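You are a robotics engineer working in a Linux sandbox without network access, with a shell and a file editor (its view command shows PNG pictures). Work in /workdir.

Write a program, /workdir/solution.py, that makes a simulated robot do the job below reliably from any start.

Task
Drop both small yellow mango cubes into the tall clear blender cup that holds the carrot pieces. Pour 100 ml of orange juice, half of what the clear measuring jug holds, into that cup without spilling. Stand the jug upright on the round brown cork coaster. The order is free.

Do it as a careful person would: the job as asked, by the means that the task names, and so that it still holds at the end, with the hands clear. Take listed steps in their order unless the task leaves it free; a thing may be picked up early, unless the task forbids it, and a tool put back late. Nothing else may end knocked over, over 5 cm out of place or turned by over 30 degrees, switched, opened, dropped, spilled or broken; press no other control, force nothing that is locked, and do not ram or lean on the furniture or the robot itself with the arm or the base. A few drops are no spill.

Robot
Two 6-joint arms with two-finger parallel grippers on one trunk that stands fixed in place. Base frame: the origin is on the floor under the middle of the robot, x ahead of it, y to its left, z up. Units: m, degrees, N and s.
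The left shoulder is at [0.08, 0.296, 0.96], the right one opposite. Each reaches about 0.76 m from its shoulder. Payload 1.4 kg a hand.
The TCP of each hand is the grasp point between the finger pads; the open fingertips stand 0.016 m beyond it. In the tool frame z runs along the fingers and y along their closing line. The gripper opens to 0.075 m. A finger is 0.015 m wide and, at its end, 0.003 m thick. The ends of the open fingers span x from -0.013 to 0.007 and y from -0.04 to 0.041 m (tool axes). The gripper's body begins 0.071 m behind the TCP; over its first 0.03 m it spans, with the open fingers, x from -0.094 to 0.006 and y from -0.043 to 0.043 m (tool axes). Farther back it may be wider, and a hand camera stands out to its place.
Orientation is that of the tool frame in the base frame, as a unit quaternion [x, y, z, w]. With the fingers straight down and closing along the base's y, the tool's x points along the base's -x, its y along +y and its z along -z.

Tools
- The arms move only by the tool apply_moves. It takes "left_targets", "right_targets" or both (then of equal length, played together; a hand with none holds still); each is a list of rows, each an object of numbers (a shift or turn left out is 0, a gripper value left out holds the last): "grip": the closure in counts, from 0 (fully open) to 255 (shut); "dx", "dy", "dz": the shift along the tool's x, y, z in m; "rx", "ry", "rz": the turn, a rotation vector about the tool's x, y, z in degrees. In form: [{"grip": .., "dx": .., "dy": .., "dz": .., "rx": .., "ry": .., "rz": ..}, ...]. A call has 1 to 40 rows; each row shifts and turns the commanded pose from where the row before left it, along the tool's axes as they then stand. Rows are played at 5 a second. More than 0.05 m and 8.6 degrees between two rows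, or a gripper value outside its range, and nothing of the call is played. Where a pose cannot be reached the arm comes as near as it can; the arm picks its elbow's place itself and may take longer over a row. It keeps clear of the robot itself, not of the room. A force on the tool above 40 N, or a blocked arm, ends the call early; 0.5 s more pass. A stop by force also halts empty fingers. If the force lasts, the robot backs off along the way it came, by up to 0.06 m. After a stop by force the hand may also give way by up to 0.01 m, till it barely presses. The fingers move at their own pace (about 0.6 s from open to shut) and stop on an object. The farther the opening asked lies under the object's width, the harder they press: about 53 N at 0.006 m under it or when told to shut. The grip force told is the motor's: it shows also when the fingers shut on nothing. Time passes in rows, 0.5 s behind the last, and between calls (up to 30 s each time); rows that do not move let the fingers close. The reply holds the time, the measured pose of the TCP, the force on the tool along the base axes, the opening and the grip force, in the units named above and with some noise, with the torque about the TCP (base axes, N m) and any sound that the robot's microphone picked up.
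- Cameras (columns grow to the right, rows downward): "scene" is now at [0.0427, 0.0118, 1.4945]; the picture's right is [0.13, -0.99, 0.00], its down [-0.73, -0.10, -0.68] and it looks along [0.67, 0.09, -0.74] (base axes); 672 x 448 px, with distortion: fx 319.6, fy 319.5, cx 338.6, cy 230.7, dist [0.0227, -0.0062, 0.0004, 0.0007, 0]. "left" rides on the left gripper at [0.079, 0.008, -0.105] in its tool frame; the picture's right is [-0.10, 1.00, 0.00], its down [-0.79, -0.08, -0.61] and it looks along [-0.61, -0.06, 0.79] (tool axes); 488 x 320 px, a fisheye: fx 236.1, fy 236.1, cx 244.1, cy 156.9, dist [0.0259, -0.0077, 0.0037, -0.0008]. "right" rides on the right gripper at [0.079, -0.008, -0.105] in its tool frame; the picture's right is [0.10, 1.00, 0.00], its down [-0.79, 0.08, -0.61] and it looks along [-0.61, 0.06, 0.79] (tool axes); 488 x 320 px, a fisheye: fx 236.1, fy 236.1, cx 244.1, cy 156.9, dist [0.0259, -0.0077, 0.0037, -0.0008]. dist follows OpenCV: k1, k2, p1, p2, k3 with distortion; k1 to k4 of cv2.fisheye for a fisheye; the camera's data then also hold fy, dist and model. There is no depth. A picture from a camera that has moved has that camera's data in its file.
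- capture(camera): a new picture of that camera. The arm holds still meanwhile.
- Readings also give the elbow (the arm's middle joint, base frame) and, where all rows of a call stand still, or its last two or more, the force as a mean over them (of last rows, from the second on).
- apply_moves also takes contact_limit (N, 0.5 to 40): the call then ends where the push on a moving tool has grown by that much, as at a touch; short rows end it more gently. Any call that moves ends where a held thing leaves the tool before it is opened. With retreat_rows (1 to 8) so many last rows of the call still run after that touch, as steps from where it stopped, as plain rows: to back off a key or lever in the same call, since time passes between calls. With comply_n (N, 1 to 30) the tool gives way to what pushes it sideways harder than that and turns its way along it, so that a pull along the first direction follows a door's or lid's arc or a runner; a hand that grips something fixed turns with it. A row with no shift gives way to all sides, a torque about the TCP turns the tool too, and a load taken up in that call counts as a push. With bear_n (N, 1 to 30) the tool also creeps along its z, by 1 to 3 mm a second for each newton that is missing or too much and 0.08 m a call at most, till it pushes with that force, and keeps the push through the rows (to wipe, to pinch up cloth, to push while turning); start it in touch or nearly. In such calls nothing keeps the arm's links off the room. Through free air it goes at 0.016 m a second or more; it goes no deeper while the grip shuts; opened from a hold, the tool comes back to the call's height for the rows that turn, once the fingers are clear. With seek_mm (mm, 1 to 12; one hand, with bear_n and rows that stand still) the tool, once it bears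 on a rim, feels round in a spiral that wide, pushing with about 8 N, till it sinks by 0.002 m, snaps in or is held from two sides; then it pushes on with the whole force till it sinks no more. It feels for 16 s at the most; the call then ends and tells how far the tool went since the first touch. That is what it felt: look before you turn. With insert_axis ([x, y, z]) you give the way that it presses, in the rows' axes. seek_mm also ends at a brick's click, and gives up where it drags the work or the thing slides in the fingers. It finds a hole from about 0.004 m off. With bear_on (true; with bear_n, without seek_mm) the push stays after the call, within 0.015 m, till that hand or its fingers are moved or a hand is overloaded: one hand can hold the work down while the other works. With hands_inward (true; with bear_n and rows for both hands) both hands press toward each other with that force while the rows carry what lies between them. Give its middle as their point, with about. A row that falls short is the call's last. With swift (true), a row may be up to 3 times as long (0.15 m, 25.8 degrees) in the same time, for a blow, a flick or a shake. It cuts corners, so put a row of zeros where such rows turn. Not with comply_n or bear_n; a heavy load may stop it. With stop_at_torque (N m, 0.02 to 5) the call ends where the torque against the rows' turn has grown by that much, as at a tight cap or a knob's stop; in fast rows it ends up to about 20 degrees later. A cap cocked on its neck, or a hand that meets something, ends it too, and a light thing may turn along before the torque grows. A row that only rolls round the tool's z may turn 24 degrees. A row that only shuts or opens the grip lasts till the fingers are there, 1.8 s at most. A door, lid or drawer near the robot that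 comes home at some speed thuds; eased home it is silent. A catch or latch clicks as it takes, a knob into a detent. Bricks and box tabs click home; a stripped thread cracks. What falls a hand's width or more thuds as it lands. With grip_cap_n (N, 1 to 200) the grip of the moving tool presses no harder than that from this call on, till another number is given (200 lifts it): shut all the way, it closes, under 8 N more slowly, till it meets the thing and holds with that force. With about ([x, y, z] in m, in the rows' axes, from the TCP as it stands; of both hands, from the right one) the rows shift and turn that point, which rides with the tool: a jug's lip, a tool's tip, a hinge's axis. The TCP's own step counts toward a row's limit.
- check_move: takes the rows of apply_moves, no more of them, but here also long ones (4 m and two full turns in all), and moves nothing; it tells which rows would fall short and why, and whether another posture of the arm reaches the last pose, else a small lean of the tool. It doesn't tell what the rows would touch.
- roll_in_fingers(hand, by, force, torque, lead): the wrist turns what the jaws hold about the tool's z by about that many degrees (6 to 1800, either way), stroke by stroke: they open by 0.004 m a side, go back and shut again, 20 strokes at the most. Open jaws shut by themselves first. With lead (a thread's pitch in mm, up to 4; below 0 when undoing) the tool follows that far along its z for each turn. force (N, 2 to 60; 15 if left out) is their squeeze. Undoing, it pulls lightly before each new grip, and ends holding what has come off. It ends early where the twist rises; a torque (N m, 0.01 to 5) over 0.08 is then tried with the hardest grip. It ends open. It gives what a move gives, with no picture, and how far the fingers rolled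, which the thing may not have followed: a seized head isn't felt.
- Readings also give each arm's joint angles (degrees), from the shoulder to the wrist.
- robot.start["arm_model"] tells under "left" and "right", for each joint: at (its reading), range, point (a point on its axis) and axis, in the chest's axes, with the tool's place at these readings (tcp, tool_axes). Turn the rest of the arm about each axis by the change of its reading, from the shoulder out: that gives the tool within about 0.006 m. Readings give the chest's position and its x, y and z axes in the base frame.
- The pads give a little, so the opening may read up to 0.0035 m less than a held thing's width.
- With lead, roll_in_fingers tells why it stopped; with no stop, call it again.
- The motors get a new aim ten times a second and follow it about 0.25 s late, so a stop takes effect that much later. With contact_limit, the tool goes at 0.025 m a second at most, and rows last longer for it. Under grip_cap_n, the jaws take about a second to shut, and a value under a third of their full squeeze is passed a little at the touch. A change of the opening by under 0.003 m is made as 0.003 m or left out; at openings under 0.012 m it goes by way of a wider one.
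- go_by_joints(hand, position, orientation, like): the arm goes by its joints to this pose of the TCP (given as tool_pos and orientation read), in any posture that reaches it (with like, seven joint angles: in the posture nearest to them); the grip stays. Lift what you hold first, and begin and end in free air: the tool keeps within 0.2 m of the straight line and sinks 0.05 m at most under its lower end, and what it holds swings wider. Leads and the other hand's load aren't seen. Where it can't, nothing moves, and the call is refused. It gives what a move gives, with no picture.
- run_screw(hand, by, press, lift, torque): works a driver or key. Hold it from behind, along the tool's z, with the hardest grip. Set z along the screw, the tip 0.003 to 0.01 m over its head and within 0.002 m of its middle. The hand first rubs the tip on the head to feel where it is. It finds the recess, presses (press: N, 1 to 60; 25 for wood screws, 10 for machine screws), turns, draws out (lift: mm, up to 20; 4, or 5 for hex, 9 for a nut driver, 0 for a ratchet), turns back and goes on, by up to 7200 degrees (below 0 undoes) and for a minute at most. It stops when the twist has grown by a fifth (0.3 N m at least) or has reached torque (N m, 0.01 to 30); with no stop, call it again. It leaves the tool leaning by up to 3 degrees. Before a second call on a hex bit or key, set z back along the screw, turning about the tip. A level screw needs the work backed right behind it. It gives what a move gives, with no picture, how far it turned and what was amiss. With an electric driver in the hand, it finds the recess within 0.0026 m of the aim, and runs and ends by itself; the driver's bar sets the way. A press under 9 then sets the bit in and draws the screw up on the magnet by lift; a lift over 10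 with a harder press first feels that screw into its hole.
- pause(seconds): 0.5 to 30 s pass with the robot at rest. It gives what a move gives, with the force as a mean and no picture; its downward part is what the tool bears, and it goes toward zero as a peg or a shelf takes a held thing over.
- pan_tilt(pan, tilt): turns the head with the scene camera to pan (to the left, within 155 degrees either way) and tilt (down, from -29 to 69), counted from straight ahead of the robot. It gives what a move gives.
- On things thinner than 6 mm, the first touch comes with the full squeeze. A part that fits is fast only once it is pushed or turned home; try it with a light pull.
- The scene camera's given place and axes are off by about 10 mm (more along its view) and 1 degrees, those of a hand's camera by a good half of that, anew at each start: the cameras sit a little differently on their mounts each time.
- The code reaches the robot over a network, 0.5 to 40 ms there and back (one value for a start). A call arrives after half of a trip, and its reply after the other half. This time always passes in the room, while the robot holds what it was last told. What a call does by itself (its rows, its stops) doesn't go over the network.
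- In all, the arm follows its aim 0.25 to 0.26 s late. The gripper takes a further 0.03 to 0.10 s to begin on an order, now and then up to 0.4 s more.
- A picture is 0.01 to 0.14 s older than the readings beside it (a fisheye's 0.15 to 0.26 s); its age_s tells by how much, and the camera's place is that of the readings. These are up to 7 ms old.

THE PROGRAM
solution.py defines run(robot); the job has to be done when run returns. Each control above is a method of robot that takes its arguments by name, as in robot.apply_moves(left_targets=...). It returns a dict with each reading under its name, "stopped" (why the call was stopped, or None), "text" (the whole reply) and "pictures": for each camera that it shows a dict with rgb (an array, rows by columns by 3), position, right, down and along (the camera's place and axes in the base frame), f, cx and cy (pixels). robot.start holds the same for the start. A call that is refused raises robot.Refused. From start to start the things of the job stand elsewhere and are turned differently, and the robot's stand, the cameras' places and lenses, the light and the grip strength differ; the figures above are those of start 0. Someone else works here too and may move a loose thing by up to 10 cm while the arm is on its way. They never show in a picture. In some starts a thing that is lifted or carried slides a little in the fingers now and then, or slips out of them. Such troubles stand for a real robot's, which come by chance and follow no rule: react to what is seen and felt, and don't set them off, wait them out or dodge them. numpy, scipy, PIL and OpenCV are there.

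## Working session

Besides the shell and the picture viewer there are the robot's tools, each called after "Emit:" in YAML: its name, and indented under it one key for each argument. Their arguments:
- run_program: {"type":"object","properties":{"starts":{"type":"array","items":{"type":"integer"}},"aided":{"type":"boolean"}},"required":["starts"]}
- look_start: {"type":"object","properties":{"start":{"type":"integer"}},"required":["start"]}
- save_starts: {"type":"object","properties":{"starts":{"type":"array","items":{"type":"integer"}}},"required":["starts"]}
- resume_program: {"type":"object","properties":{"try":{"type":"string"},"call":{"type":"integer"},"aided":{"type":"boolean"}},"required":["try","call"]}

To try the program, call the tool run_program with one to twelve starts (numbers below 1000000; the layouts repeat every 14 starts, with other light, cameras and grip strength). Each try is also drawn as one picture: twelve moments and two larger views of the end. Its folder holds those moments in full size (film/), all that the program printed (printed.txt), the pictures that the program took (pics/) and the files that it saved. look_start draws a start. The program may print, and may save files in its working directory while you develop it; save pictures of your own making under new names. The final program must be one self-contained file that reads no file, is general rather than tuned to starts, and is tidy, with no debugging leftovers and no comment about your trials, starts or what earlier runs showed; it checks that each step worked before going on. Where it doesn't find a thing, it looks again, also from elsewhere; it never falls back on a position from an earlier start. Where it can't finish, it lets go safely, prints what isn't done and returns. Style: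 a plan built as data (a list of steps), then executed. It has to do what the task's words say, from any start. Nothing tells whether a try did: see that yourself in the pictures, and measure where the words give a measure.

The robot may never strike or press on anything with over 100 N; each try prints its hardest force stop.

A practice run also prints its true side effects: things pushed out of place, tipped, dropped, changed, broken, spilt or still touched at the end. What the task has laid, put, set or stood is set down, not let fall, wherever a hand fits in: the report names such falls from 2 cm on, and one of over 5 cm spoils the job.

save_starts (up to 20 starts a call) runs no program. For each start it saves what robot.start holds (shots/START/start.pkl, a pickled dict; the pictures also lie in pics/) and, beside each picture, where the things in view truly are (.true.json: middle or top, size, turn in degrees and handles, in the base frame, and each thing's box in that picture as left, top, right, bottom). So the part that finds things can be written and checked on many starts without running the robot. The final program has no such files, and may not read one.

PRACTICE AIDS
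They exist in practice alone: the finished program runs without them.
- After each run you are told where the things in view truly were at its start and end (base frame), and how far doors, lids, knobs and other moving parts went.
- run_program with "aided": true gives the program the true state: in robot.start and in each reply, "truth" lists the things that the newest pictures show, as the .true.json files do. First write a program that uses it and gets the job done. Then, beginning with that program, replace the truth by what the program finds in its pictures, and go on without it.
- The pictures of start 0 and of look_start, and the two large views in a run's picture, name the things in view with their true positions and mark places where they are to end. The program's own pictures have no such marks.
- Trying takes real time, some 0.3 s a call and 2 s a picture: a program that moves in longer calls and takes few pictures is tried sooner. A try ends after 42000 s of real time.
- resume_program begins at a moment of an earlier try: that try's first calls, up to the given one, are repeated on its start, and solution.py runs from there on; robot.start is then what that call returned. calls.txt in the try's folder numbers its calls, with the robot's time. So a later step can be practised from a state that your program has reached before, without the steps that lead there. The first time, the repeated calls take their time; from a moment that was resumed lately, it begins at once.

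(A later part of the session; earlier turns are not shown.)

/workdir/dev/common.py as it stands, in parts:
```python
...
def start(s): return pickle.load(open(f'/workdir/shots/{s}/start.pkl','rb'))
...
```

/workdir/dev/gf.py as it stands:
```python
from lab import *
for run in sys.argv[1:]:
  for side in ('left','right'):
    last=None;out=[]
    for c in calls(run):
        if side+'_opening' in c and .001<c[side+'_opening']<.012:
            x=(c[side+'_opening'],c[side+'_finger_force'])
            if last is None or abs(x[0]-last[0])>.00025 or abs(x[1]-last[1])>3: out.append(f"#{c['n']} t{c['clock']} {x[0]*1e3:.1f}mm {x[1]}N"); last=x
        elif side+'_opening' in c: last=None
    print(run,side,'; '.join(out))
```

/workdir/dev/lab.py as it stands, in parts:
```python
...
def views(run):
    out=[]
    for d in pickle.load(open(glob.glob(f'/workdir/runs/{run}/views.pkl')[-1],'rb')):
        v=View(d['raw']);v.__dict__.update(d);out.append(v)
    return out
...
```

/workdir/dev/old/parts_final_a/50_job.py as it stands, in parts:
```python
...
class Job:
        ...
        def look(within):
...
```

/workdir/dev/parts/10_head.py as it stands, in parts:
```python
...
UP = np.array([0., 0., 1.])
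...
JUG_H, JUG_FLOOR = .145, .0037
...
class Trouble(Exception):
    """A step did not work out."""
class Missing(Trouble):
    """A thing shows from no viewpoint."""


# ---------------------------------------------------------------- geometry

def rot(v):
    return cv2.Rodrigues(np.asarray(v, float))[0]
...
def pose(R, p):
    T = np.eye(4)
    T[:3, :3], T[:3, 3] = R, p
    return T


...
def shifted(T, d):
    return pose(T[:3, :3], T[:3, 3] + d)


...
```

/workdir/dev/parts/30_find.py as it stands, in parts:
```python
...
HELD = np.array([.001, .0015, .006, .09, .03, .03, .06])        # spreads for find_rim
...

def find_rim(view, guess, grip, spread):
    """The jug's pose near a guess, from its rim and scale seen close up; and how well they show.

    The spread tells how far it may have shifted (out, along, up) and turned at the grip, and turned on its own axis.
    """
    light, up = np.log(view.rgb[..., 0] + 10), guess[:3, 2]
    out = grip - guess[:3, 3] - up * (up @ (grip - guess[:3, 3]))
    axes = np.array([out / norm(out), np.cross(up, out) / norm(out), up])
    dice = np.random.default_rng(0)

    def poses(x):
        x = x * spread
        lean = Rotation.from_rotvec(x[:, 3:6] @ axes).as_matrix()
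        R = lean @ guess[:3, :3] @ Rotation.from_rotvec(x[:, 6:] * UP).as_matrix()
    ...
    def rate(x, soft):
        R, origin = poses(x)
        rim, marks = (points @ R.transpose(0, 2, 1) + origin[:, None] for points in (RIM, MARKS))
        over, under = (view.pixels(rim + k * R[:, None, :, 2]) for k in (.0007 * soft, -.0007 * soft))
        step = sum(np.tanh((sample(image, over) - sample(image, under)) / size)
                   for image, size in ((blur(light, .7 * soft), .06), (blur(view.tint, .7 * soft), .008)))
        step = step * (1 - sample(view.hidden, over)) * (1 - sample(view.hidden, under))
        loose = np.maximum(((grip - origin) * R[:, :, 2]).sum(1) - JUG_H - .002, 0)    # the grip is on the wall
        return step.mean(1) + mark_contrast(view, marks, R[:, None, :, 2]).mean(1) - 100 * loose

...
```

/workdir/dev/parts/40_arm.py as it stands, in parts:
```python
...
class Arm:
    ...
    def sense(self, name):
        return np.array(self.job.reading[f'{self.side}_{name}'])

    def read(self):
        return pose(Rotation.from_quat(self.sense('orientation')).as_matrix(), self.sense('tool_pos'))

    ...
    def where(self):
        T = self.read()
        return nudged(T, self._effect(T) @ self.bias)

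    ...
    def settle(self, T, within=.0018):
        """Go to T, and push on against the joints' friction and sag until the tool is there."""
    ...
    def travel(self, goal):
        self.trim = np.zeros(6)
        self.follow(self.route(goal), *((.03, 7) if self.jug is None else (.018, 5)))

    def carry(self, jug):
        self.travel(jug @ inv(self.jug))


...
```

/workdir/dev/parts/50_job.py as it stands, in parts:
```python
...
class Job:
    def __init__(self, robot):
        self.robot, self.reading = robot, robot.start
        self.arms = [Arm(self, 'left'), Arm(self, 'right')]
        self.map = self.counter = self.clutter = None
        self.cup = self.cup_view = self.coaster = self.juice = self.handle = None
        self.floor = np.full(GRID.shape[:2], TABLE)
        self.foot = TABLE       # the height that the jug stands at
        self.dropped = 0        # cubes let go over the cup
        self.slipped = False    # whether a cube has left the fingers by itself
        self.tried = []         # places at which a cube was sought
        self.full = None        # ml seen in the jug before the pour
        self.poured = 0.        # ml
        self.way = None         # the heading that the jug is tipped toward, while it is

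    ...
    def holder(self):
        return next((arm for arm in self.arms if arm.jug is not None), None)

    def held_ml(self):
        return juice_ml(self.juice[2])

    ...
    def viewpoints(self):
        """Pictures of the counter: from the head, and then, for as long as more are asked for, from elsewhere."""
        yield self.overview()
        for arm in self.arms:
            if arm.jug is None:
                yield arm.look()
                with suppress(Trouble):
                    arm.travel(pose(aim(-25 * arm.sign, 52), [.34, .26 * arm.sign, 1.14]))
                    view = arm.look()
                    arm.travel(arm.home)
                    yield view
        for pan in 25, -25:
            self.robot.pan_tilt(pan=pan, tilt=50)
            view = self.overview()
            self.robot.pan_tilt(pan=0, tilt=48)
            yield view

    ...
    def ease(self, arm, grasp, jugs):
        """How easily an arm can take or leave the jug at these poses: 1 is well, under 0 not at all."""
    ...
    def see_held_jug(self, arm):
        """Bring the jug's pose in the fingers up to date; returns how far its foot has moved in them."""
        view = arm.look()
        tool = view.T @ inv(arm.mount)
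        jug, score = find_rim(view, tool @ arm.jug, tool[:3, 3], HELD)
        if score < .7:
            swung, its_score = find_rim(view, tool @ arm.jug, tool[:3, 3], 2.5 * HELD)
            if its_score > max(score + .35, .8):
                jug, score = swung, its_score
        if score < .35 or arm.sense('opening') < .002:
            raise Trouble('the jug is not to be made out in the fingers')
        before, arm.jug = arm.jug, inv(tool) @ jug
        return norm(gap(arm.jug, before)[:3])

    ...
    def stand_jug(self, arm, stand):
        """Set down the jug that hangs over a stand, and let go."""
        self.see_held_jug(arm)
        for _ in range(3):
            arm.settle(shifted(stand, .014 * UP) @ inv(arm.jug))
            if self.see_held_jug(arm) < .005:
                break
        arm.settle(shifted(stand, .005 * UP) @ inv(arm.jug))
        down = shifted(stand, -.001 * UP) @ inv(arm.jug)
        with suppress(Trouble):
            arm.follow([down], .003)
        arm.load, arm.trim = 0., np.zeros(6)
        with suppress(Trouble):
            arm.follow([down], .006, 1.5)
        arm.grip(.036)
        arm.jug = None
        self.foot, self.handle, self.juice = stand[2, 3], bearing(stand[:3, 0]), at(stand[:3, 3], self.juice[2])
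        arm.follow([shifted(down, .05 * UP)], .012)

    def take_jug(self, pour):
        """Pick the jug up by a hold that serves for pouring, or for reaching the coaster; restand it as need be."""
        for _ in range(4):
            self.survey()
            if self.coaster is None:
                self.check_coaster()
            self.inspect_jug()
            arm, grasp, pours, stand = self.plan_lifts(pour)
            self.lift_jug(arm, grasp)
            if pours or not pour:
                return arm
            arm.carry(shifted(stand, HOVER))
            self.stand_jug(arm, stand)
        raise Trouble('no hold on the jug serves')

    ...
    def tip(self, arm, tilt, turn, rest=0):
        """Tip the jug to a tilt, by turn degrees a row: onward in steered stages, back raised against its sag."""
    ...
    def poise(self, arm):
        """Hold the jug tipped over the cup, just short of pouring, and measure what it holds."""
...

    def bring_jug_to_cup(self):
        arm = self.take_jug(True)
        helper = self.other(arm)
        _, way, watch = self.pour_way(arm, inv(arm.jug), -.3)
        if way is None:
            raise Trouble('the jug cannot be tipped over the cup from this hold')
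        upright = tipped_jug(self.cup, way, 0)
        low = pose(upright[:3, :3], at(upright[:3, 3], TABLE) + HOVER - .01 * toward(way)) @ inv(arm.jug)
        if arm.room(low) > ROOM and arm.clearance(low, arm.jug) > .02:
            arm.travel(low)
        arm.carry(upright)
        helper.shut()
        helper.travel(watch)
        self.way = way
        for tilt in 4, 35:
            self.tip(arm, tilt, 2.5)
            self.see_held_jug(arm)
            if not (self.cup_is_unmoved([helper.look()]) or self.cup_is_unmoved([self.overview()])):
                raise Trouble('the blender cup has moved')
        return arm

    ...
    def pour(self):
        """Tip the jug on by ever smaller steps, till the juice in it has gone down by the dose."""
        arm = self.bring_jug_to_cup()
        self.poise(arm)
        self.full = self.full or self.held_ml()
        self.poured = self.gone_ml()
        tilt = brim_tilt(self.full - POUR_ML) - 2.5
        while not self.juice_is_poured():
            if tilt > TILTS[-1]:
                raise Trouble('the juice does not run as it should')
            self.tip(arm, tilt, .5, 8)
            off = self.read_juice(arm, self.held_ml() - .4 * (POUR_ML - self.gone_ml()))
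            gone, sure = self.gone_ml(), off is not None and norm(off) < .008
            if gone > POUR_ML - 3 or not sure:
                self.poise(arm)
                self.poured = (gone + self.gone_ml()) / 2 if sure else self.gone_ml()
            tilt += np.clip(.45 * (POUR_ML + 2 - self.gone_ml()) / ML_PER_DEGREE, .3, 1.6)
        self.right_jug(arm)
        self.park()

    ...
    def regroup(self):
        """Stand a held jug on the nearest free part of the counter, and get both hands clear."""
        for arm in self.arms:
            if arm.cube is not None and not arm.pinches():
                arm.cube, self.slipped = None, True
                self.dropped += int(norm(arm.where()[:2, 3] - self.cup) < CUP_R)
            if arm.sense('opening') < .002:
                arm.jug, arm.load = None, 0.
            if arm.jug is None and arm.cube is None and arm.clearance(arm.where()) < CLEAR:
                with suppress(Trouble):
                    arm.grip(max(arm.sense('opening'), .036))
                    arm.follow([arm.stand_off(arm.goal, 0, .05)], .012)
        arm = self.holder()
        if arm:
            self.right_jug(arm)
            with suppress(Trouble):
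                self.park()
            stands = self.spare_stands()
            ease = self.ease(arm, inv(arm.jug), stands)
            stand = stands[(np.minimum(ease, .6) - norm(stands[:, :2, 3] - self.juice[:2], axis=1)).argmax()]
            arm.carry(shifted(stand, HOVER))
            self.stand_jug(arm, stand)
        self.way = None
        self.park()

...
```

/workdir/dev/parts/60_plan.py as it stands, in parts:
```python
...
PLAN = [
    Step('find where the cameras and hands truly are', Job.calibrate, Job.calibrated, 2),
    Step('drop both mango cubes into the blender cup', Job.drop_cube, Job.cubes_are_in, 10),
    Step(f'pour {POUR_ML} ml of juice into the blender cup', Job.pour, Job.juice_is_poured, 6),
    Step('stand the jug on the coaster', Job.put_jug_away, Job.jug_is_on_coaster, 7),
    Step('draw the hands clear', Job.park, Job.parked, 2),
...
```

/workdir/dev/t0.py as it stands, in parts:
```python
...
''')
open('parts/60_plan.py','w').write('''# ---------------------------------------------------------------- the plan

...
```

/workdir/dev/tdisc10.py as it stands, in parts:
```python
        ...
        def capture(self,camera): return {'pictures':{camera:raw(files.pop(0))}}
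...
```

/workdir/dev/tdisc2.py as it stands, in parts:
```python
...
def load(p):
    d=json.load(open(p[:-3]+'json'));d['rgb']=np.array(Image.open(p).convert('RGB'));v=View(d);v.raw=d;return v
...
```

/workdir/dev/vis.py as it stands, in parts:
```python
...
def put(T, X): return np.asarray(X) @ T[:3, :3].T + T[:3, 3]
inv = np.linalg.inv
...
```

```bash
cd /workdir; md5sum solution.py dev/old/solution_final_c.py; cat > dev/jugtest.py <<'E'
import numpy as np
from scipy.spatial.transform import Rotation
def run(robot):
    R = Rotation.from_quat(robot.start['left_orientation']).as_matrix()
    p0 = np.array(robot.start['left_tool_pos']); last = [robot.start]
    def go(rows, **k):
        last[0] = robot.apply_moves(left_targets=rows, **k); return last[0]
    def rows(d, n):
        v = R.T @ np.array(d, float) / n
        return [dict(dx=v[0], dy=v[1], dz=v[2])] * n
    def to(p):
        for _ in range(3):
            d = p - last[0]['left_tool_pos']
            if np.linalg.norm(d) < .0015: break
            r = (Rotation.from_quat(last[0]['left_orientation']).inv() * Rotation.from_matrix(R)).as_rotvec(degrees=True) / 4
            go([dict(x, rx=r[0], ry=r[1], rz=r[2]) for x in rows(d, 4)])
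    def jug():
        t = robot.capture(camera='scene').get('truth') or []
        t = t.get('things', t) if isinstance(t, dict) else t
        o = [o for o in t if o['name'] == 'measuring jug'][0]
        return np.array(o['centre']), o['tilt'], o['yaw']
    j0 = jug()[0]; shift = np.zeros(3)
    for rep in range(4):
        for force, deep in (25, 0), (60, 0), (25, .008), (12, 0):
            to(p0 + shift - [0, 0, deep]); out = [f'F{force} d{deep} t{last[0]["clock"]}']
            for name, r, k in (('grip', [{'grip': 255}, {'dz': 0}], dict(grip_cap_n=force)), ('up', rows([0, 0, .04], 7), {}),
                               ('shake', rows([-.03, 0, 0], 4) + rows([.03, 0, 0], 4), {})):
                a = go(r, **k); j, tilt, yaw = jug()
                out.append(f"{name} {a['left_opening']*1e3:.1f}mm {a['left_finger_force']:.0f}N dz{(a['left_tool_pos'][2]-j[2])*1e3:.0f} z{(j[2]-j0[2])*1e3:.0f} tilt{tilt}")
                if a['stopped']: out.append('LOST ' + a['stopped'][:18]); break
            else:
                go(rows([0, 0, -.04], 8))
            go([{'grip': 133}, {'dz': 0}], grip_cap_n=200)
            j, tilt, yaw = jug(); shift = (j - j0) * [1, 1, 0]
            print(' | '.join(out), 'yaw', yaw)
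            if tilt > 20: raise SystemError('test only, tipped')
    raise SystemError('test only')
E
cp dev/jugtest.py solution.py
```

```text
ac8373e3186c4f544ee361487be62d46  solution.py
ac8373e3186c4f544ee361487be62d46  dev/old/solution_final_c.py
```

Emit:
resume_program:
  try: "054_start68"
  call: 90
  aided: true

```text
start 68: the program crashed; ended at 348 s after 180 calls; force stops 0; side effects: none; picture: runs/055_start68/film.png
truly, at the start (base frame, m): mango piece middle [0.644, -0.175, 0.933], turned 59.0 degrees; blender cup middle [0.58, 0.049, 0.995], turned -90.0 degrees; mango piece middle [0.717, -0.244, 0.932], turned 142.0 degrees; measuring jug middle [0.618, 0.231, 0.972], turned 108.0 degrees; coaster middle [0.428, 0.021, 0.903], turned 15.0 degrees; top island utensil unit drawer middle [0.602, 0.38, 0.78], slid to 0.0 (shut 0.0, open 0.475); carrot piece middle [0.571, 0.054, 0.938], turned -39.0 degrees; carrot piece middle [0.572, 0.049, 0.915], turned 5.0 degrees; carrot piece middle [0.573, 0.043, 0.961], turned -5.0 degrees; carrot piece middle [0.594, 0.053, 0.914], turned 5.0 degrees; carrot piece middle [0.598, 0.06, 0.964], turned 22.0 degrees; right island crockery cupboard door middle [0.404, -0.319, 0.511], turned to 0.0 degrees (shut 0.0, open 108.0); carrot piece middle [0.573, 0.036, 0.985], turned 64.0 degrees; carrot piece middle [0.592, 0.034, 0.941], turned 12.0 degrees; second island utensil unit drawer middle [0.602, 0.38, 0.636], slid to 0.0 (shut 0.0, open 0.475)
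truly, at the end (base frame, m): mango piece middle [0.592, 0.072, 0.987], turned 44.0 degrees; blender cup middle [0.58, 0.049, 0.995], turned -90.0 degrees; mango piece middle [0.574, 0.072, 0.968], turned -112.0 degrees; measuring jug middle [0.558, 0.234, 0.972], turned 111.0 degrees; coaster middle [0.428, 0.021, 0.903], turned 15.0 degrees; carrot piece middle [0.598, 0.06, 0.964], turned 22.0 degrees; carrot piece middle [0.571, 0.054, 0.938], turned -39.0 degrees; carrot piece middle [0.573, 0.036, 0.985], turned 64.0 degrees; carrot piece middle [0.573, 0.043, 0.961], turned -5.0 degrees; carrot piece middle [0.594, 0.053, 0.914], turned 5.0 degrees; carrot piece middle [0.572, 0.049, 0.915], turned 5.0 degrees; carrot piece middle [0.592, 0.034, 0.941], turned 12.0 degrees; mango middle [0.779, 0.402, 0.926], turned -21.0 degrees; top island utensil unit drawer middle [0.602, 0.38, 0.78], slid to 0.0 (shut 0.0, open 0.475); carrot middle [0.869, 0.116, 0.914], turned 164.0 degrees; carrot end middle [0.857, 0.078, 0.91], turned -93.0 degrees
truly, parts that move: top island utensil unit drawer slides from 0 (shut) to 475 (open) mm: 0 at the start, 0 to 0 on the way, 0 at the end; right island crockery cupboard door turns from 0 (shut) to 108 (open) degrees: 0 at the start, 0 to 0 on the way, 0 at the end; second island utensil unit drawer slides from 0 (shut) to 475 (open) mm: 0 at the start, 0 to 0 on the way, 0 at the end
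F25 d0 t137.5 | grip 7.1mm 36N dz67 z1 tilt0 | up 4.3mm 24N dz82 z2 tilt1 | shake 4.3mm 25N dz82 z1 tilt1 yaw 118.0
F60 d0 t152.2 | grip 8.0mm 59N dz63 z1 tilt0 | up 7.8mm 59N dz64 z6 tilt6 | shake 3.4mm 59N dz78 z4 tilt4 yaw 120.0
F25 d0.008 t165.1 | grip 9.9mm 28N dz60 z1 tilt1 | up 7.5mm 38N dz60 z2 tilt1 | shake 7.5mm 39N dz61 z2 tilt2 yaw 119.0
F12 d0 t179.8 | grip 8.5mm 9N dz63 z1 tilt1 | up 6.1mm 37N dz66 z14 tilt2 | shake 6.1mm 37N dz66 z13 tilt2 yaw 120.0
F25 d0 t193.8 | grip 7.1mm 38N dz67 z1 tilt0 | up 7.0mm 37N dz68 z17 tilt4 | shake 2.6mm 25N dz91 z7 tilt7 yaw 122.0
F60 d0 t209.1 | grip 6.5mm 59N dz65 z1 tilt1 | up 6.5mm 59N dz66 z9 tilt5 | shake 6.5mm 59N dz65 z9 tilt5 yaw 121.0
F25 d0.008 t222.9 | grip 9.4mm 36N dz62 z1 tilt1 | up 8.7mm 33N dz66 z7 tilt6 | shake 6.6mm 20N dz64 z7 tilt1 yaw 122.0
F12 d0 t237.8 | grip 6.6mm 35N dz66 z1 tilt0 | up 6.5mm 34N dz67 z12 tilt6 | shake 6.5mm 34N dz67 z11 tilt6 yaw 120.0
F25 d0 t252.8 | grip 7.1mm 42N dz67 z1 tilt1 | up 7.1mm 40N dz68 z18 tilt4 | shake 7.1mm 40N dz68 z18 tilt4 yaw 111.0
F60 d0 t263.9 | grip 7.0mm 59N dz68 z1 tilt1 | up 0.0mm 45N dz105 z0 tilt0 | LOST stopped in row 7 ( yaw 113.0
F25 d0.008 t272.2 | grip 8.8mm 26N dz64 z1 tilt1 | up 6.6mm 43N dz65 z3 tilt3 | shake 6.6mm 43N dz65 z3 tilt3 yaw 116.0
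F12 d0 t287.0 | grip 7.3mm 45N dz65 z1 tilt1 | up 7.1mm 44N dz65 z18 tilt4 | shake 7.1mm 44N dz66 z16 tilt4 yaw 111.0
F25 d0 t299.9 | grip 7.1mm 48N dz67 z1 tilt1 | up 7.0mm 48N dz67 z13 tilt5 | shake 7.0mm 48N dz67 z16 tilt4 yaw 110.0
F60 d0 t312.3 | grip 7.0mm 59N dz68 z1 tilt0 | up 7.0mm 59N dz68 z12 tilt5 | shake 7.0mm 59N dz67 z15 tilt5 yaw 110.0
F25 d0.008 t325.9 | grip 7.8mm 36N dz65 z1 tilt1 | up 6.6mm 28N dz67 z3 tilt3 | shake 6.5mm 27N dz67 z3 tilt3 yaw 113.0
F12 d0 t336.7 | grip 6.8mm 30N dz67 z1 tilt1 | up 6.6mm 30N dz67 z4 tilt3 | shake 6.6mm 30N dz68 z4 tilt4 yaw 111.0
Traceback (most recent call last):
  File "solution.py", line 37, in run
    raise SystemError('test only')
SystemError: test only
```

```bash
cd /workdir; cp dev/old/solution_final_c.py solution.py; md5sum solution.py
```

```text
ac8373e3186c4f544ee361487be62d46  solution.py
```

```bash
cd /workdir/dev; cat slide.py | cut -c1-250; python gf.py $(ls ../runs | grep -E '^(011|014|024|025|029|030)_' | while read r; do [ -f ../runs/$r/calls.pkl ] && echo $r; done) | grep mm | sed 's/#[0-9]* //g; s/mm//g; s/\.[0-9]N//g' | cut -c1-230
```

```text
from lab import *
run=sys.argv[1]; side=sys.argv[2]; a,b=int(sys.argv[3]),int(sys.argv[4])
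for c in calls(run):
    if a<=c['n']<=b and side+'_orientation' in c:
        j=[o for o in c.get('truth') or [] if o['name']=='measuring jug']
        M=pose(Rotation.from_quat(c[side+'_orientation']).as_matrix(),c[side+'_tool_pos'])
        print(c['n'],c['clock'],c['name'][:5],'/'.join(c['at'][-3:]),'open',c[side+'_opening'],c[side+'_finger_force'],'F',c[side+'_force'], *( [np.array(j[0]['centre'])*1e3,j[0]['yaw'],j[0]['tilt'],'inhand',put(inv(M),j[0]['centre'])*1e3] if j else 
011_start11 right t123.1 7.1 50; t168.2 6.8 49
011_start12 left t162.7 6.9 47
011_start12 right t223.2 7.6 44; t225.7 7.2 42
011_start13 left t202.2 7.4 46; t204.6 7.0 44; t210.3 5.5 36
011_start13 right t264.9 8.6 37; t267.5 6.6 43; t372.6 5.9 33
011_start17 left t116.3 7.0 44
011_start17 right t178.5 7.5 41; t246.8 7.2 40
011_start21 left t119.5 7.0 38
011_start5 left t122.7 7.6 42; t125.2 7.3 41; t154.9 7.6 41; t157.3 7.3 41; t212.2 7.3 41; t214.4 6.5 37; t223.8 5.7 46; t354.4 4.9 41; t357.8 4.6 41; t360.7 4.1 38
014_start20 left t118.8 7.3 42; t121.1 7.0 41; t156.2 6.7 40; t206.3 6.7 43; t208.4 6.4 42
014_start22 left t121.5 7.0 48; t128.4 6.7 46
014_start22 right t179.7 7.8 43; t250.6 7.3 41
014_start23 left t118.2 7.4 46; t169.6 7.7 38; t171.8 7.3 36; t188.2 7.0 47; t229.1 6.7 45
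014_start24 left t112.5 7.7 40
014_start24 right t171.4 7.5 34
014_start28 left t116.5 7.8 43; t170.8 7.8 38; t208.2 7.5 36; t236.5 6.6 45
014_start29 left t110.4 9.5 36; t112.5 8.9 36; t120.1 8.6 40; t133.9 8.1 38; t188.7 7.8 36; t203.2 7.8 46
014_start32 left t122.3 7.8 38; t124.6 7.4 37
014_start32 right t271.8 7.8 37; t282.5 7.4 44
024_start13 left t48.5 7.4 28; t50.6 7.0 26; t88.4 7.4 30; t90.7 7.0 29; t93.9 5.9 22
024_start13 right t150.4 7.4 21; t156.2 6.2 22; t232.9 5.9 20
024_start22 left t51.7 7.0 33; t54.1 6.7 32
024_start22 right t110.0 6.7 35
024_start23 left t49.2 7.8 38
024_start32 left t45.5 8.6 34; t47.6 8.2 31; t60.7 7.8 30
024_start32 right t106.7 8.2 36; t190.6 7.8 35
025_start25 right t124.9 8.4 43; t131.7 8.0 40; t160.8 7.4 37; t199.3 6.5 31; t210.0 5.5 26
025_start26 left t134.9 7.6 39; t175.2 8.8 32; t177.3 8.4 30; t233.8 6.2 54; t269.8 8.6 36; t292.3 8.2 33; t357.1 7.8 31
025_start27 left t120.1 7.2 29; t140.4 6.7 28
025_start27 right t182.9 6.7 43; t257.0 6.0 39; t260.4 6.0 23; t271.6 4.8 21
025_start31 left t119.3 7.2 40; t126.8 6.6 37
025_start31 right t179.0 8.1 39; t242.1 7.8 37; t267.6 7.2 34
025_start33 left t188.0 8.0 38; t239.1 8.0 37; t241.2 7.0 32; t268.3 6.0 28; t269.8 4.6 25
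025_start34 left t122.5 7.8 39; t175.9 8.0 38; t241.8 7.7 37
025_start35 left t123.5 8.2 40; t173.3 7.9 39
025_start36 left t120.6 7.0 34; t127.2 6.6 32
025_start36 right t178.5 8.4 35; t180.8 7.7 32; t197.1 7.3 30; t261.6 7.0 28
```

```bash
cd /workdir/dev; md5sum ../solution.py; grep -n "held\|rim" hooks.py | cut -c1-260; ls ../runs/030_start47; grep -h -i "rim\|held" ../runs/030_start47/*.txt | head -8 | cut -c1-200; cat mk5.py | head -20 | cut -c1-200; cat short.sh | cut -c1-200
```

```text
ac8373e3186c4f544ee361487be62d46  ../solution.py
49:    return 'az %.1f side %d' % (az, side), gap(pose(spin(UP, -az), [0, 0, 0]) @ G, rim_grasp(0, side)) * U6
64:trace(G_, 'find_rim', lambda r, v, g, p, s: [tagged(v, tag='held', guess=g, found=r[0], grip=p, spread=s), '%.2f' % r[1], *inhand(inv(v.T @ inv(v.mount)) @ r[0]), put(r[0], [.0185, 0, .0725]) * 1e3, 'yaw %.0f tilt %.1f' % (bearing(r[0][:3, 0]), tilt_of(r[0]
calls.txt
film
film.png
pics
printed.txt
solution.py
import sys,pickle
C={c['n']:c for c in pickle.load(open('/workdir/runs/011_start5/calls.pkl','rb'))}
cap,split,cycles=float(sys.argv[1]),int(sys.argv[2]),sys.argv[3]
pre=sys.argv[4] if len(sys.argv)>4 else '[]'
carry=[{k:v/split for k,v in r.items()} for r in C[83]['kw']['left_targets'] for _ in range(split)]
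open('/workdir/solution.py','w').write(f'''
import time, numpy as np
from scipy.spatial.transform import Rotation
def run(robot):
    def go(rows, **k):
        r = robot.apply_moves(left_targets=rows, **k)
        j = [o for o in r.get('truth') or [] if o['name'] == 'measuring jug']
        print(r['clock'], r['left_opening'], r['left_finger_force'], (r['stopped'] or '')[:18], j and ((1e3 * Rotation.from_quat(r['left_orientation']).inv().apply(np.array(j[0]['centre']) - r['left_t
        assert not r['stopped']
    if {pre}: go({pre})
    go([{{'grip': 244}}, {{'grip': 255}}], grip_cap_n={cap})
    go({C[81]['kw']['left_targets']!r})
    time.sleep(1.3)
    base = {carry!r}
    for k in {cycles}:
#!/bin/bash
# short view of a dev log
for r in "$@"; do echo "== $r"; grep -v "find_handle  2\|place \|find_rim\|jug_is_unmoved True\|grip [a-z]* 0.036\|survey\|fit_block" /workdir/runs/$r/out.txt | awk '/measure_juice/{printf "%s%s@%s ",
```

```bash
cd /workdir/dev; cat > tdepth.py <<'E'
from lab import *
import os
for d in sorted(glob.glob('/workdir/runs/*/views.pkl')):
    run=d.split('/')[-2]
    if run[:3] not in ('010','011','014','024','025'): continue
    V=[v for v in pickle.load(open(d,'rb')) if v.get('tag')=='held' and 'found' in v and v['spread'][0]!=.004]
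    print(run,' '.join('%d:%.0f'%(v['call'],1e3*(JUG_H-put(inv(v['found']),v['grip'])[2])) for v in V))
E
python tdepth.py | cut -c1-200
```

```text
010_start3 34:13 39:14 46:13 53:12 72:12
010_start5 
010_start7 37:8 43:9 47:9 53:10 68:10
010_start8 40:9 42:10 45:10 74:15 79:15 84:15 90:14 110:12
010_start9 34:16 36:15 39:16 66:13 71:12 75:11 79:12 98:11 120:11
011_start11 80:12 84:11 88:10 93:10 117:10 128:12 131:13
011_start12 108:9 110:9 113:9 145:14 149:14 156:13 163:12 186:15 198:14 201:14
011_start13 129:11 131:12 134:11 137:12 169:16 173:16 178:14 184:15 211:16 223:15 226:16
011_start17 75:11 77:12 80:11 112:12 116:13 122:12 127:13 153:13 181:13 191:13 195:14
011_start21 79:11 85:11 89:11 94:11 119:12 131:12 133:12
011_start5 82:14 104:12 106:12 111:13 143:13 148:11 153:11 160:10 185:9 207:10 217:5 220:6
014_start20 78:10 83:11 88:11 92:11 131:8 135:7 141:7 145:7 174:6 186:6 191:7
014_start22 82:9 84:8 86:8 117:14 121:13 125:12 129:12 158:13 168:14 171:15
014_start23 78:11 80:12 83:12 110:13 115:14 120:14 126:13 153:14 165:14 169:14
014_start24 75:14 77:12 80:12 111:13 115:13 120:12 126:12 151:12 163:12 187:12 199:14 203:14
014_start28 79:15 81:14 86:14 114:11 119:10 125:11 131:10 160:8 171:8 175:8
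014_start29 74:16 79:16 83:17 87:16 112:15 122:16 127:16
014_start32 81:15 86:14 92:14 96:14 119:14 130:13 133:13 164:11 167:10 170:10
024_start13 36:10 63:11 65:10 69:10 101:14 106:10 114:10 120:9 137:11 145:10 148:10
024_start22 39:8 41:9 44:8 73:10 78:10 87:9 93:9 110:9 118:11 121:10
024_start23 37:14 39:-18 44:-24 47:-33 49:-44
024_start32 34:14 36:14 41:14 70:12 76:13 85:12 92:12 109:11 117:13 120:14
025_start25 82:14 87:14 95:12 101:14 120:12 128:10 131:10
025_start26 92:13 118:17 120:18 123:18 156:10 178:15 184:15 193:15 199:15 218:16 226:16 230:16
025_start27 80:9 82:5 85:6 88:5 120:13 125:13 134:12 140:13 157:13 165:11 169:7 173:7
025_start31 78:12 80:10 83:10 113:15 117:15 126:16 132:14 149:13 157:15 160:14 163:13
025_start33 119:15 121:14 125:15 152:13 158:13 167:4 173:2 196:2 204:2 208:3
025_start34 79:13 81:13 86:13 114:12 119:14 127:12 133:12 150:12 158:13 162:14
025_start35 81:12 87:11 96:11 102:11 119:12 127:13 130:13
025_start36 81:9 83:9 86:9 116:14 121:14 130:14 137:16 156:16 164:15 167:15
```

```bash
cd /workdir; python - <<'E'
s=open('dev/jugtest.py').read()
s=s.replace("robot.capture(camera='scene').get('truth')","robot.capture(camera='left').get('truth')")
s=s.replace("for rep in range(4):","for rep in range(9):").replace("(25, 0), (60, 0), (25, .008), (12, 0):","(25, 0),:")
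open('solution.py','w').write(s)
E
```

```text
(no output)
```

Emit:
resume_program:
  try: "054_start68"
  call: 90
  aided: true

```text
start 68: the program crashed; ended at 258 s after 100 calls; force stops 0; side effects: none; picture: runs/056_start68/film.png
truly, at the start (base frame, m): mango piece middle [0.644, -0.175, 0.933], turned 59.0 degrees; blender cup middle [0.58, 0.049, 0.995], turned -90.0 degrees; mango piece middle [0.717, -0.244, 0.932], turned 142.0 degrees; measuring jug middle [0.618, 0.231, 0.972], turned 108.0 degrees; coaster middle [0.428, 0.021, 0.903], turned 15.0 degrees; top island utensil unit drawer middle [0.602, 0.38, 0.78], slid to 0.0 (shut 0.0, open 0.475); carrot piece middle [0.571, 0.054, 0.938], turned -39.0 degrees; carrot piece middle [0.572, 0.049, 0.915], turned 5.0 degrees; carrot piece middle [0.573, 0.043, 0.961], turned -5.0 degrees; carrot piece middle [0.594, 0.053, 0.914], turned 5.0 degrees; carrot piece middle [0.598, 0.06, 0.964], turned 22.0 degrees; right island crockery cupboard door middle [0.404, -0.319, 0.511], turned to 0.0 degrees (shut 0.0, open 108.0); carrot piece middle [0.573, 0.036, 0.985], turned 64.0 degrees; carrot piece middle [0.592, 0.034, 0.941], turned 12.0 degrees; second island utensil unit drawer middle [0.602, 0.38, 0.636], slid to 0.0 (shut 0.0, open 0.475)
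truly, at the end (base frame, m): mango piece middle [0.592, 0.072, 0.987], turned 44.0 degrees; blender cup middle [0.58, 0.049, 0.995], turned -90.0 degrees; mango piece middle [0.574, 0.072, 0.968], turned -112.0 degrees; measuring jug middle [0.58, 0.234, 0.972], turned 111.0 degrees; coaster middle [0.428, 0.021, 0.903], turned 15.0 degrees; carrot piece middle [0.598, 0.06, 0.964], turned 22.0 degrees; carrot piece middle [0.571, 0.054, 0.938], turned -39.0 degrees; carrot piece middle [0.573, 0.036, 0.985], turned 64.0 degrees; carrot piece middle [0.573, 0.043, 0.961], turned -5.0 degrees; mango middle [0.779, 0.402, 0.926], turned -21.0 degrees; carrot piece middle [0.594, 0.053, 0.914], turned 5.0 degrees; carrot piece middle [0.572, 0.049, 0.915], turned 5.0 degrees; carrot piece middle [0.592, 0.034, 0.941], turned 12.0 degrees; top island utensil unit drawer middle [0.602, 0.38, 0.78], slid to 0.0 (shut 0.0, open 0.475); carrot middle [0.869, 0.116, 0.914], turned 164.0 degrees; carrot end middle [0.857, 0.078, 0.91], turned -93.0 degrees
truly, parts that move: top island utensil unit drawer slides from 0 (shut) to 475 (open) mm: 0 at the start, 0 to 0 on the way, 0 at the end; right island crockery cupboard door turns from 0 (shut) to 108 (open) degrees: 0 at the start, 0 to 0 on the way, 0 at the end; second island utensil unit drawer slides from 0 (shut) to 475 (open) mm: 0 at the start, 0 to 0 on the way, 0 at the end
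F25 d0 t137.5 | grip 7.1mm 36N dz67 z1 tilt0 | up 7.0mm 34N dz70 z5 tilt5 | shake 7.0mm 34N dz70 z5 tilt5 yaw 110.0
F25 d0 t152.1 | grip 7.1mm 47N dz66 z1 tilt0 | up 7.1mm 47N dz65 z8 tilt6 | shake 7.1mm 47N dz66 z8 tilt6 yaw 110.0
F25 d0 t166.7 | grip 7.1mm 33N dz66 z1 tilt1 | up 7.1mm 33N dz67 z10 tilt6 | shake 7.1mm 33N dz66 z11 tilt6 yaw 110.0
F25 d0 t180.1 | grip 7.1mm 36N dz67 z1 tilt1 | up 7.1mm 35N dz67 z12 tilt6 | shake 7.1mm 35N dz67 z12 tilt5 yaw 110.0
F25 d0 t193.4 | grip 7.3mm 37N dz67 z1 tilt0 | up 7.1mm 37N dz67 z11 tilt6 | shake 7.1mm 37N dz67 z11 tilt6 yaw 109.0
F25 d0 t206.8 | grip 7.3mm 35N dz67 z1 tilt0 | up 7.3mm 35N dz67 z13 tilt6 | shake 7.3mm 35N dz67 z12 tilt6 yaw 110.0
F25 d0 t220.1 | grip 7.3mm 34N dz67 z1 tilt1 | up 7.1mm 33N dz68 z12 tilt5 | shake 7.1mm 34N dz68 z12 tilt5 yaw 110.0
F25 d0 t234.9 | grip 7.3mm 23N dz67 z1 tilt0 | up 6.6mm 23N dz72 z10 tilt4 | shake 6.6mm 22N dz72 z9 tilt5 yaw 113.0
F25 d0 t246.7 | grip 7.0mm 42N dz67 z1 tilt0 | up 7.0mm 42N dz67 z10 tilt6 | shake 7.0mm 42N dz67 z10 tilt6 yaw 111.0
Traceback (most recent call last):
  File "solution.py", line 37, in run
    raise SystemError('test only')
SystemError: test only
```

```bash
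cd /workdir; cp dev/old/solution_final_c.py solution.py; md5sum solution.py; ls runs/056_start68/pics/*.png | sed 's/.*\///;s/.png//' | tr '\n' ' '
```

```text
ac8373e3186c4f544ee361487be62d46  solution.py
115_left 117_left 119_left 122_left 125_left 131_left 133_left 135_left 139_left 145_left 147_left 149_left 152_left 157_left 159_left 161_left 165_left 169_left 171_left 174_left 177_left 181_left 184_left 186_left 189_left 194_left 196_left 198_left 201_left 207_left 209_left 211_left 214_left 218_left 220_left 222_left 225_left 
```

```bash
cd /workdir/dev; python - <<'E'
def sub(p,*pairs):
    s=open(p).read()
    for a,b in pairs:
        assert s.count(a)==1,(p,a,s.count(a));s=s.replace(a,b)
    open(p,'w').write(s)
sub('parts/10_head.py',('''    """A thing shows from no viewpoint."""
''','''    """A thing shows from no viewpoint."""


class Unclear(Trouble):
    """The jug is felt in the fingers, but the picture doesn't show how it sits there."""
'''))
sub('parts/30_find.py',('def find_rim(view, guess, grip, spread):','def find_rim(view, guess, grip, spread, over_rim=.002):'),
('''turned at the grip, and turned on its own axis.
''','''turned at the grip, and turned on its own axis.
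    The grip lies on the wall, or by over_rim above it at most.
'''),
('''- JUG_H - .002, 0)    # the grip is on the wall''','''- JUG_H - over_rim, 0)'''))
sub('parts/50_job.py',('''        view = arm.look()
        tool = view.T @ inv(arm.mount)
''','''        if arm.sense('opening') < .002:
            raise Trouble('the jug has left the fingers')
        view = arm.look()
        tool = view.T @ inv(arm.mount)
'''),
('''            swung, its_score = find_rim(view, tool @ arm.jug, tool[:3, 3], 2.5 * HELD)
            if its_score > max(score + .35, .8):
                jug, score = swung, its_score
        if score < .35 or arm.sense('opening') < .002:
            raise Trouble('the jug is not to be made out in the fingers')
''','''            slid, its_score = find_rim(view, tool @ arm.jug, tool[:3, 3], 2.5 * HELD, .012)
            if its_score > max(score + .35, .8):
                jug, score = slid, its_score
        if score < .35:
            raise Unclear('the jug is not to be made out in the fingers')
'''),
('''        """Set down the jug that hangs over a stand, and let go."""
        self.see_held_jug(arm)
        for _ in range(3):
            arm.settle(shifted(stand, .014 * UP) @ inv(arm.jug))
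            if self.see_held_jug(arm) < .005:
                break
''','''        """Set down the jug that hangs over a stand, as it was last seen to sit in the fingers, and let go."""
        with suppress(Unclear):
            self.see_held_jug(arm)
        for _ in range(3):
            arm.settle(shifted(stand, .014 * UP) @ inv(arm.jug))
            with suppress(Unclear):
                if self.see_held_jug(arm) < .005:
                    break
'''),
('''restand it as need be."""
''','''restand it as need be."""
        if self.holder():
            self.regroup()
'''),
('''            arm.travel(low)
        arm.carry(upright)
''','''            arm.travel(low)
            self.see_held_jug(arm)
        if inv(arm.jug)[2, 3] > JUG_H - .003:
            raise Trouble('the jug has slid down to the fingertips')
        arm.carry(upright)
'''),
('''            ease = self.ease(arm, inv(arm.jug), stands)
            stand = stands[(np.minimum(ease, .6) - norm(stands[:, :2, 3] - self.juice[:2], axis=1)).argmax()]
''','''            away = norm((stands - arm.where() @ arm.jug)[:, :2, 3], axis=1)
            stand = stands[(np.minimum(self.ease(arm, inv(arm.jug), stands), .6) - away).argmax()]
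'''))
sub('parts/60_plan.py',('Job.juice_is_poured, 6)','Job.juice_is_poured, 10)'),('Job.jug_is_on_coaster, 7)','Job.jug_is_on_coaster, 10)'))
E
python lint.py
cat > shallow.py <<'E'


del PLAN[1]
_grip, _see, _rim, _run, _plan = Arm.grip, Job.see_held_jug, find_rim, run, Job.plan_lifts
HIGH, STATE = [.019, .013], {}
def plan_lifts(self, pour, held=None):
    r = _plan(self, pour, held); STATE['pours'] = r[2]; return r
def grip(self, opening, force=200, via=()):
    if force == 25 and HIGH and STATE['pours']:
        STATE['d'] = HIGH.pop(); self.settle(shifted(self.goal, STATE['d'] * UP))
    return _grip(self, opening, force, via)
def see(self, arm):
    if 'd' in STATE:
        arm.jug = arm.jug @ pose(np.eye(3), STATE.pop('d') * UP)
    r = _see(self, arm)
    print('t%.0f depth %.0f open %.1f' % (self.reading['clock'], 1e3 * (JUG_H - inv(arm.jug)[2, 3]), 1e3 * arm.sense('opening')), end='; ')
    return r
def find_rim(*a):
    r = _rim(*a); print('(%.2f)' % r[1], end=' '); return r
Arm.grip, Job.see_held_jug, Job.plan_lifts = grip, see, plan_lifts
def run(robot):
    _run(robot)
    raise SystemError('test only')
E
cat parts/*.py shallow.py > ../solution.py
```

```text
unused set() long []
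```

Emit:
run_program:
  starts: [65,67,71]
  aided: true

```text
start 65: the program crashed; ended at 363 s after 207 calls; force stops 0; side effects: none; picture: runs/057_start65/film.png
truly, at the start (base frame, m): mango piece middle [0.623, -0.106, 0.933], turned -149.0 degrees; blender cup middle [0.53, -0.001, 0.995], turned -90.0 degrees; mango piece middle [0.63, -0.307, 0.932], turned 130.0 degrees; measuring jug middle [0.554, 0.173, 0.972], turned 39.0 degrees; coaster middle [0.407, -0.174, 0.903], turned -161.0 degrees; top island utensil unit drawer middle [0.552, 0.33, 0.78], slid to 0.0 (shut 0.0, open 0.475); carrot piece middle [0.521, 0.004, 0.938], turned -39.0 degrees; carrot piece middle [0.548, 0.01, 0.964], turned 22.0 degrees; carrot piece middle [0.523, -0.007, 0.961], turned -5.0 degrees; carrot piece middle [0.523, -0.014, 0.985], turned 64.0 degrees; carrot piece middle [0.522, -0.001, 0.915], turned 5.0 degrees; carrot piece middle [0.544, 0.003, 0.914], turned 5.0 degrees; carrot piece middle [0.542, -0.016, 0.941], turned 12.0 degrees; mango middle [0.729, 0.352, 0.926], turned -21.0 degrees
truly, at the end (base frame, m): mango piece middle [0.623, -0.106, 0.933], turned -149.0 degrees; blender cup middle [0.53, -0.001, 0.995], turned -90.0 degrees; mango piece middle [0.63, -0.307, 0.932], turned 130.0 degrees; measuring jug middle [0.399, -0.189, 0.978], turned -122.0 degrees; coaster middle [0.407, -0.174, 0.903], turned -161.0 degrees
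truly, parts that move: top island utensil unit drawer slides from 0 (shut) to 475 (open) mm: 0 at the start, 0 to 0 on the way, 0 at the end
(1.15) (1.16) t55 depth -2 open 5.1; (1.24) t59 depth -2 open 5.1; Trying to pour 100 ml of juice into the blender cup: the jug has slid down to the fingertips.
(1.05) t62 depth -2 open 5.1; (1.10) t66 depth -1 open 5.1; (1.70) (1.26) t116 depth 14 open 8.2; (0.61) (0.72) t121 depth 15 open 8.2; (0.61) (0.77) t125 depth 16 open 8.2; (1.53) (0.73) t182 depth 1 open 4.3; (0.96) t191 depth 2 open 4.3; Trying to pour 100 ml of juice into the blender cup: the jug has slid down to the fingertips.
(1.01) t195 depth -2 open 4.3; (1.03) t199 depth -2 open 4.7; (1.48) (0.68) (0.95) t260 depth 10 open 8.2; (1.04) t266 depth 14 open 8.2; (1.03) t273 depth 15 open 8.2; (1.17) t285 depth 14 open 8.2; (1.31) t293 depth 14 open 8.2; (1.15) t325 depth 14 open 8.2; (1.04) t344 depth 15 open 8.2; (1.15) t348 depth 14 open 8.2; Cubes dropped: 0. Juice poured, as seen in the jug: 97 ml.
Traceback (most recent call last):
  File "solution.py", line 1626, in run
    raise SystemError('test only')
SystemError: test only

start 67: the program crashed; ended at 304 s after 177 calls; force stops 0; side effects: none; picture: runs/057_start67/film.png
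truly, at the start (base frame, m): mango piece middle [0.594, -0.187, 0.933], turned 10.0 degrees; blender cup middle [0.53, -0.001, 0.995], turned -90.0 degrees; mango piece middle [0.657, -0.282, 0.932], turned -167.0 degrees; measuring jug middle [0.418, 0.196, 0.972], turned 142.0 degrees; coaster middle [0.499, -0.257, 0.903], turned 80.0 degrees; top island utensil unit drawer middle [0.552, 0.33, 0.78], slid to 0.0 (shut 0.0, open 0.475); carrot piece middle [0.521, 0.004, 0.938], turned -39.0 degrees; carrot piece middle [0.548, 0.01, 0.964], turned 22.0 degrees; carrot piece middle [0.523, -0.007, 0.961], turned -5.0 degrees; carrot piece middle [0.523, -0.014, 0.985], turned 64.0 degrees; carrot piece middle [0.522, -0.001, 0.915], turned 5.0 degrees; carrot piece middle [0.544, 0.003, 0.914], turned 5.0 degrees; carrot piece middle [0.542, -0.016, 0.941], turned 12.0 degrees; mango middle [0.729, 0.352, 0.926], turned -21.0 degrees
truly, at the end (base frame, m): mango piece middle [0.594, -0.187, 0.933], turned 10.0 degrees; blender cup middle [0.53, -0.001, 0.995], turned -90.0 degrees; mango piece middle [0.657, -0.282, 0.932], turned -167.0 degrees; measuring jug middle [0.506, -0.242, 0.978], turned 69.0 degrees; coaster middle [0.499, -0.257, 0.903], turned 80.0 degrees
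truly, parts that move: top island utensil unit drawer slides from 0 (shut) to 475 (open) mm: 0 at the start, 0 to 0 on the way, 0 at the end; second island utensil unit drawer slides from 0 (shut) to 475 (open) mm: 0 at the start, 0 to 0 on the way, 0 at the end
(1.67) (1.47) t64 depth 1 open 5.2; (1.29) t68 depth 1 open 5.2; Trying to pour 100 ml of juice into the blender cup: the jug has slid down to the fingertips.
(1.50) t70 depth 2 open 5.2; (1.39) t73 depth 1 open 5.2; (1.42) (0.83) t135 depth -2 open 4.2; (0.89) t138 depth -4 open 4.2; Trying to pour 100 ml of juice into the blender cup: the jug has slid down to the fingertips.
(0.74) t141 depth -3 open 4.2; (0.82) t146 depth -4 open 4.2; (1.46) (1.42) t197 depth 16 open 7.8; (1.27) t200 depth 15 open 7.8; (1.25) t208 depth 16 open 7.8; (1.26) t219 depth 14 open 7.8; (1.32) t227 depth 14 open 7.8; (1.32) t261 depth 16 open 7.7; (1.14) t284 depth 15 open 7.7; (1.16) t288 depth 16 open 7.7; Cubes dropped: 0. Juice poured, as seen in the jug: 103 ml.
Traceback (most recent call last):
  File "solution.py", line 1626, in run
    raise SystemError('test only')
SystemError: test only

start 71: the program crashed; ended at 203 s after 111 calls; force stops 0; side effects: none; picture: runs/057_start71/film.png
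truly, at the start (base frame, m): mango piece middle [0.606, -0.175, 0.933], turned 140.0 degrees; blender cup middle [0.53, -0.051, 0.995], turned -90.0 degrees; mango piece middle [0.655, -0.339, 0.932], turned 11.0 degrees; measuring jug middle [0.523, 0.139, 0.972], turned -130.0 degrees; coaster middle [0.412, -0.193, 0.903], turned 45.0 degrees; top island utensil unit drawer middle [0.552, 0.28, 0.78], slid to 0.0 (shut 0.0, open 0.475); carrot piece middle [0.521, -0.046, 0.938], turned -39.0 degrees; carrot piece middle [0.548, -0.04, 0.964], turned 22.0 degrees; carrot piece middle [0.523, -0.057, 0.961], turned -5.0 degrees; carrot piece middle [0.523, -0.064, 0.985], turned 64.0 degrees; carrot piece middle [0.522, -0.051, 0.915], turned 5.0 degrees; mango middle [0.729, 0.302, 0.926], turned -21.0 degrees; carrot piece middle [0.542, -0.066, 0.941], turned 12.0 degrees
truly, at the end (base frame, m): mango piece middle [0.606, -0.175, 0.933], turned 140.0 degrees; blender cup middle [0.53, -0.051, 0.995], turned -90.0 degrees; mango piece middle [0.655, -0.339, 0.932], turned 11.0 degrees; measuring jug middle [0.41, -0.209, 0.978], turned -110.0 degrees; coaster middle [0.412, -0.193, 0.903], turned 45.0 degrees
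truly, parts that move: top island utensil unit drawer slides from 0 (shut) to 475 (open) mm: 0 at the start, 0 to 0 on the way, 0 at the end
(0.82) (1.03) t56 depth 1 open 4.4; (0.99) t62 depth 4 open 4.4; (0.87) t75 depth 2 open 4.4; (1.09) t86 depth 3 open 4.1; (0.62) (1.03) t94 depth -4 open 4.1; (0.87) t140 depth -0 open 4.1; (1.02) t161 depth -2 open 4.1; (1.04) t180 depth -2 open 3.7; (1.07) t188 depth -2 open 3.7; Cubes dropped: 0. Juice poured, as seen in the jug: 119 ml.
Traceback (most recent call last):
  File "solution.py", line 1626, in run
    raise SystemError('test only')
SystemError: test only
```

```bash
cd /workdir; cp dev/old/solution_final_c.py solution.py; md5sum solution.py
```

```text
ac8373e3186c4f544ee361487be62d46  solution.py
```

```bash
cd /workdir/dev; python - <<'E'
def sub(p,*pairs):
    s=open(p).read()
    for a,b in pairs:
        assert s.count(a)==1,(p,a,s.count(a));s=s.replace(a,b)
    open(p,'w').write(s)
sub('parts/50_job.py',('''        if inv(arm.jug)[2, 3] > JUG_H - .003:
            raise Trouble('the jug has slid down to the fingertips')
        arm.carry(upright)
''','''        self.check_hold(arm)
        arm.carry(upright)
'''),
('''            self.tip(arm, tilt, 2.5)
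            self.see_held_jug(arm)
''','''            self.tip(arm, tilt, 2.5)
            self.see_held_jug(arm)
            self.check_hold(arm)
'''),
('''        self.poise(arm)
        self.full = self.full or self.held_ml()
''','''        self.poise(arm)
        self.check_hold(arm)
        self.full = self.full or self.held_ml()
'''),
('''    def bring_jug_to_cup(self):
''','''    def check_hold(self, arm):
        """A jug that hangs by the fingertips may swing as it pours, so ask for a new hold, a few times at most."""
        if self.regrips < 3 and (inv(arm.jug)[2, 3] > JUG_H - .005 or arm.sense('opening') < .0054):
            self.regrips += 1
            raise Trouble('the jug has slid down to the fingertips')

    def bring_jug_to_cup(self):
'''),
('''        self.full = None        # ml seen''','''        self.regrips = 0        # holds on the jug that were given up as too shallow
        self.full = None        # ml seen'''))
E
python lint.py; sed -i 's/^HIGH, STATE = .*/HIGH, STATE = [.013], {}/' shallow.py; cat parts/*.py shallow.py > ../solution.py
```

```text
unused set() long []
```

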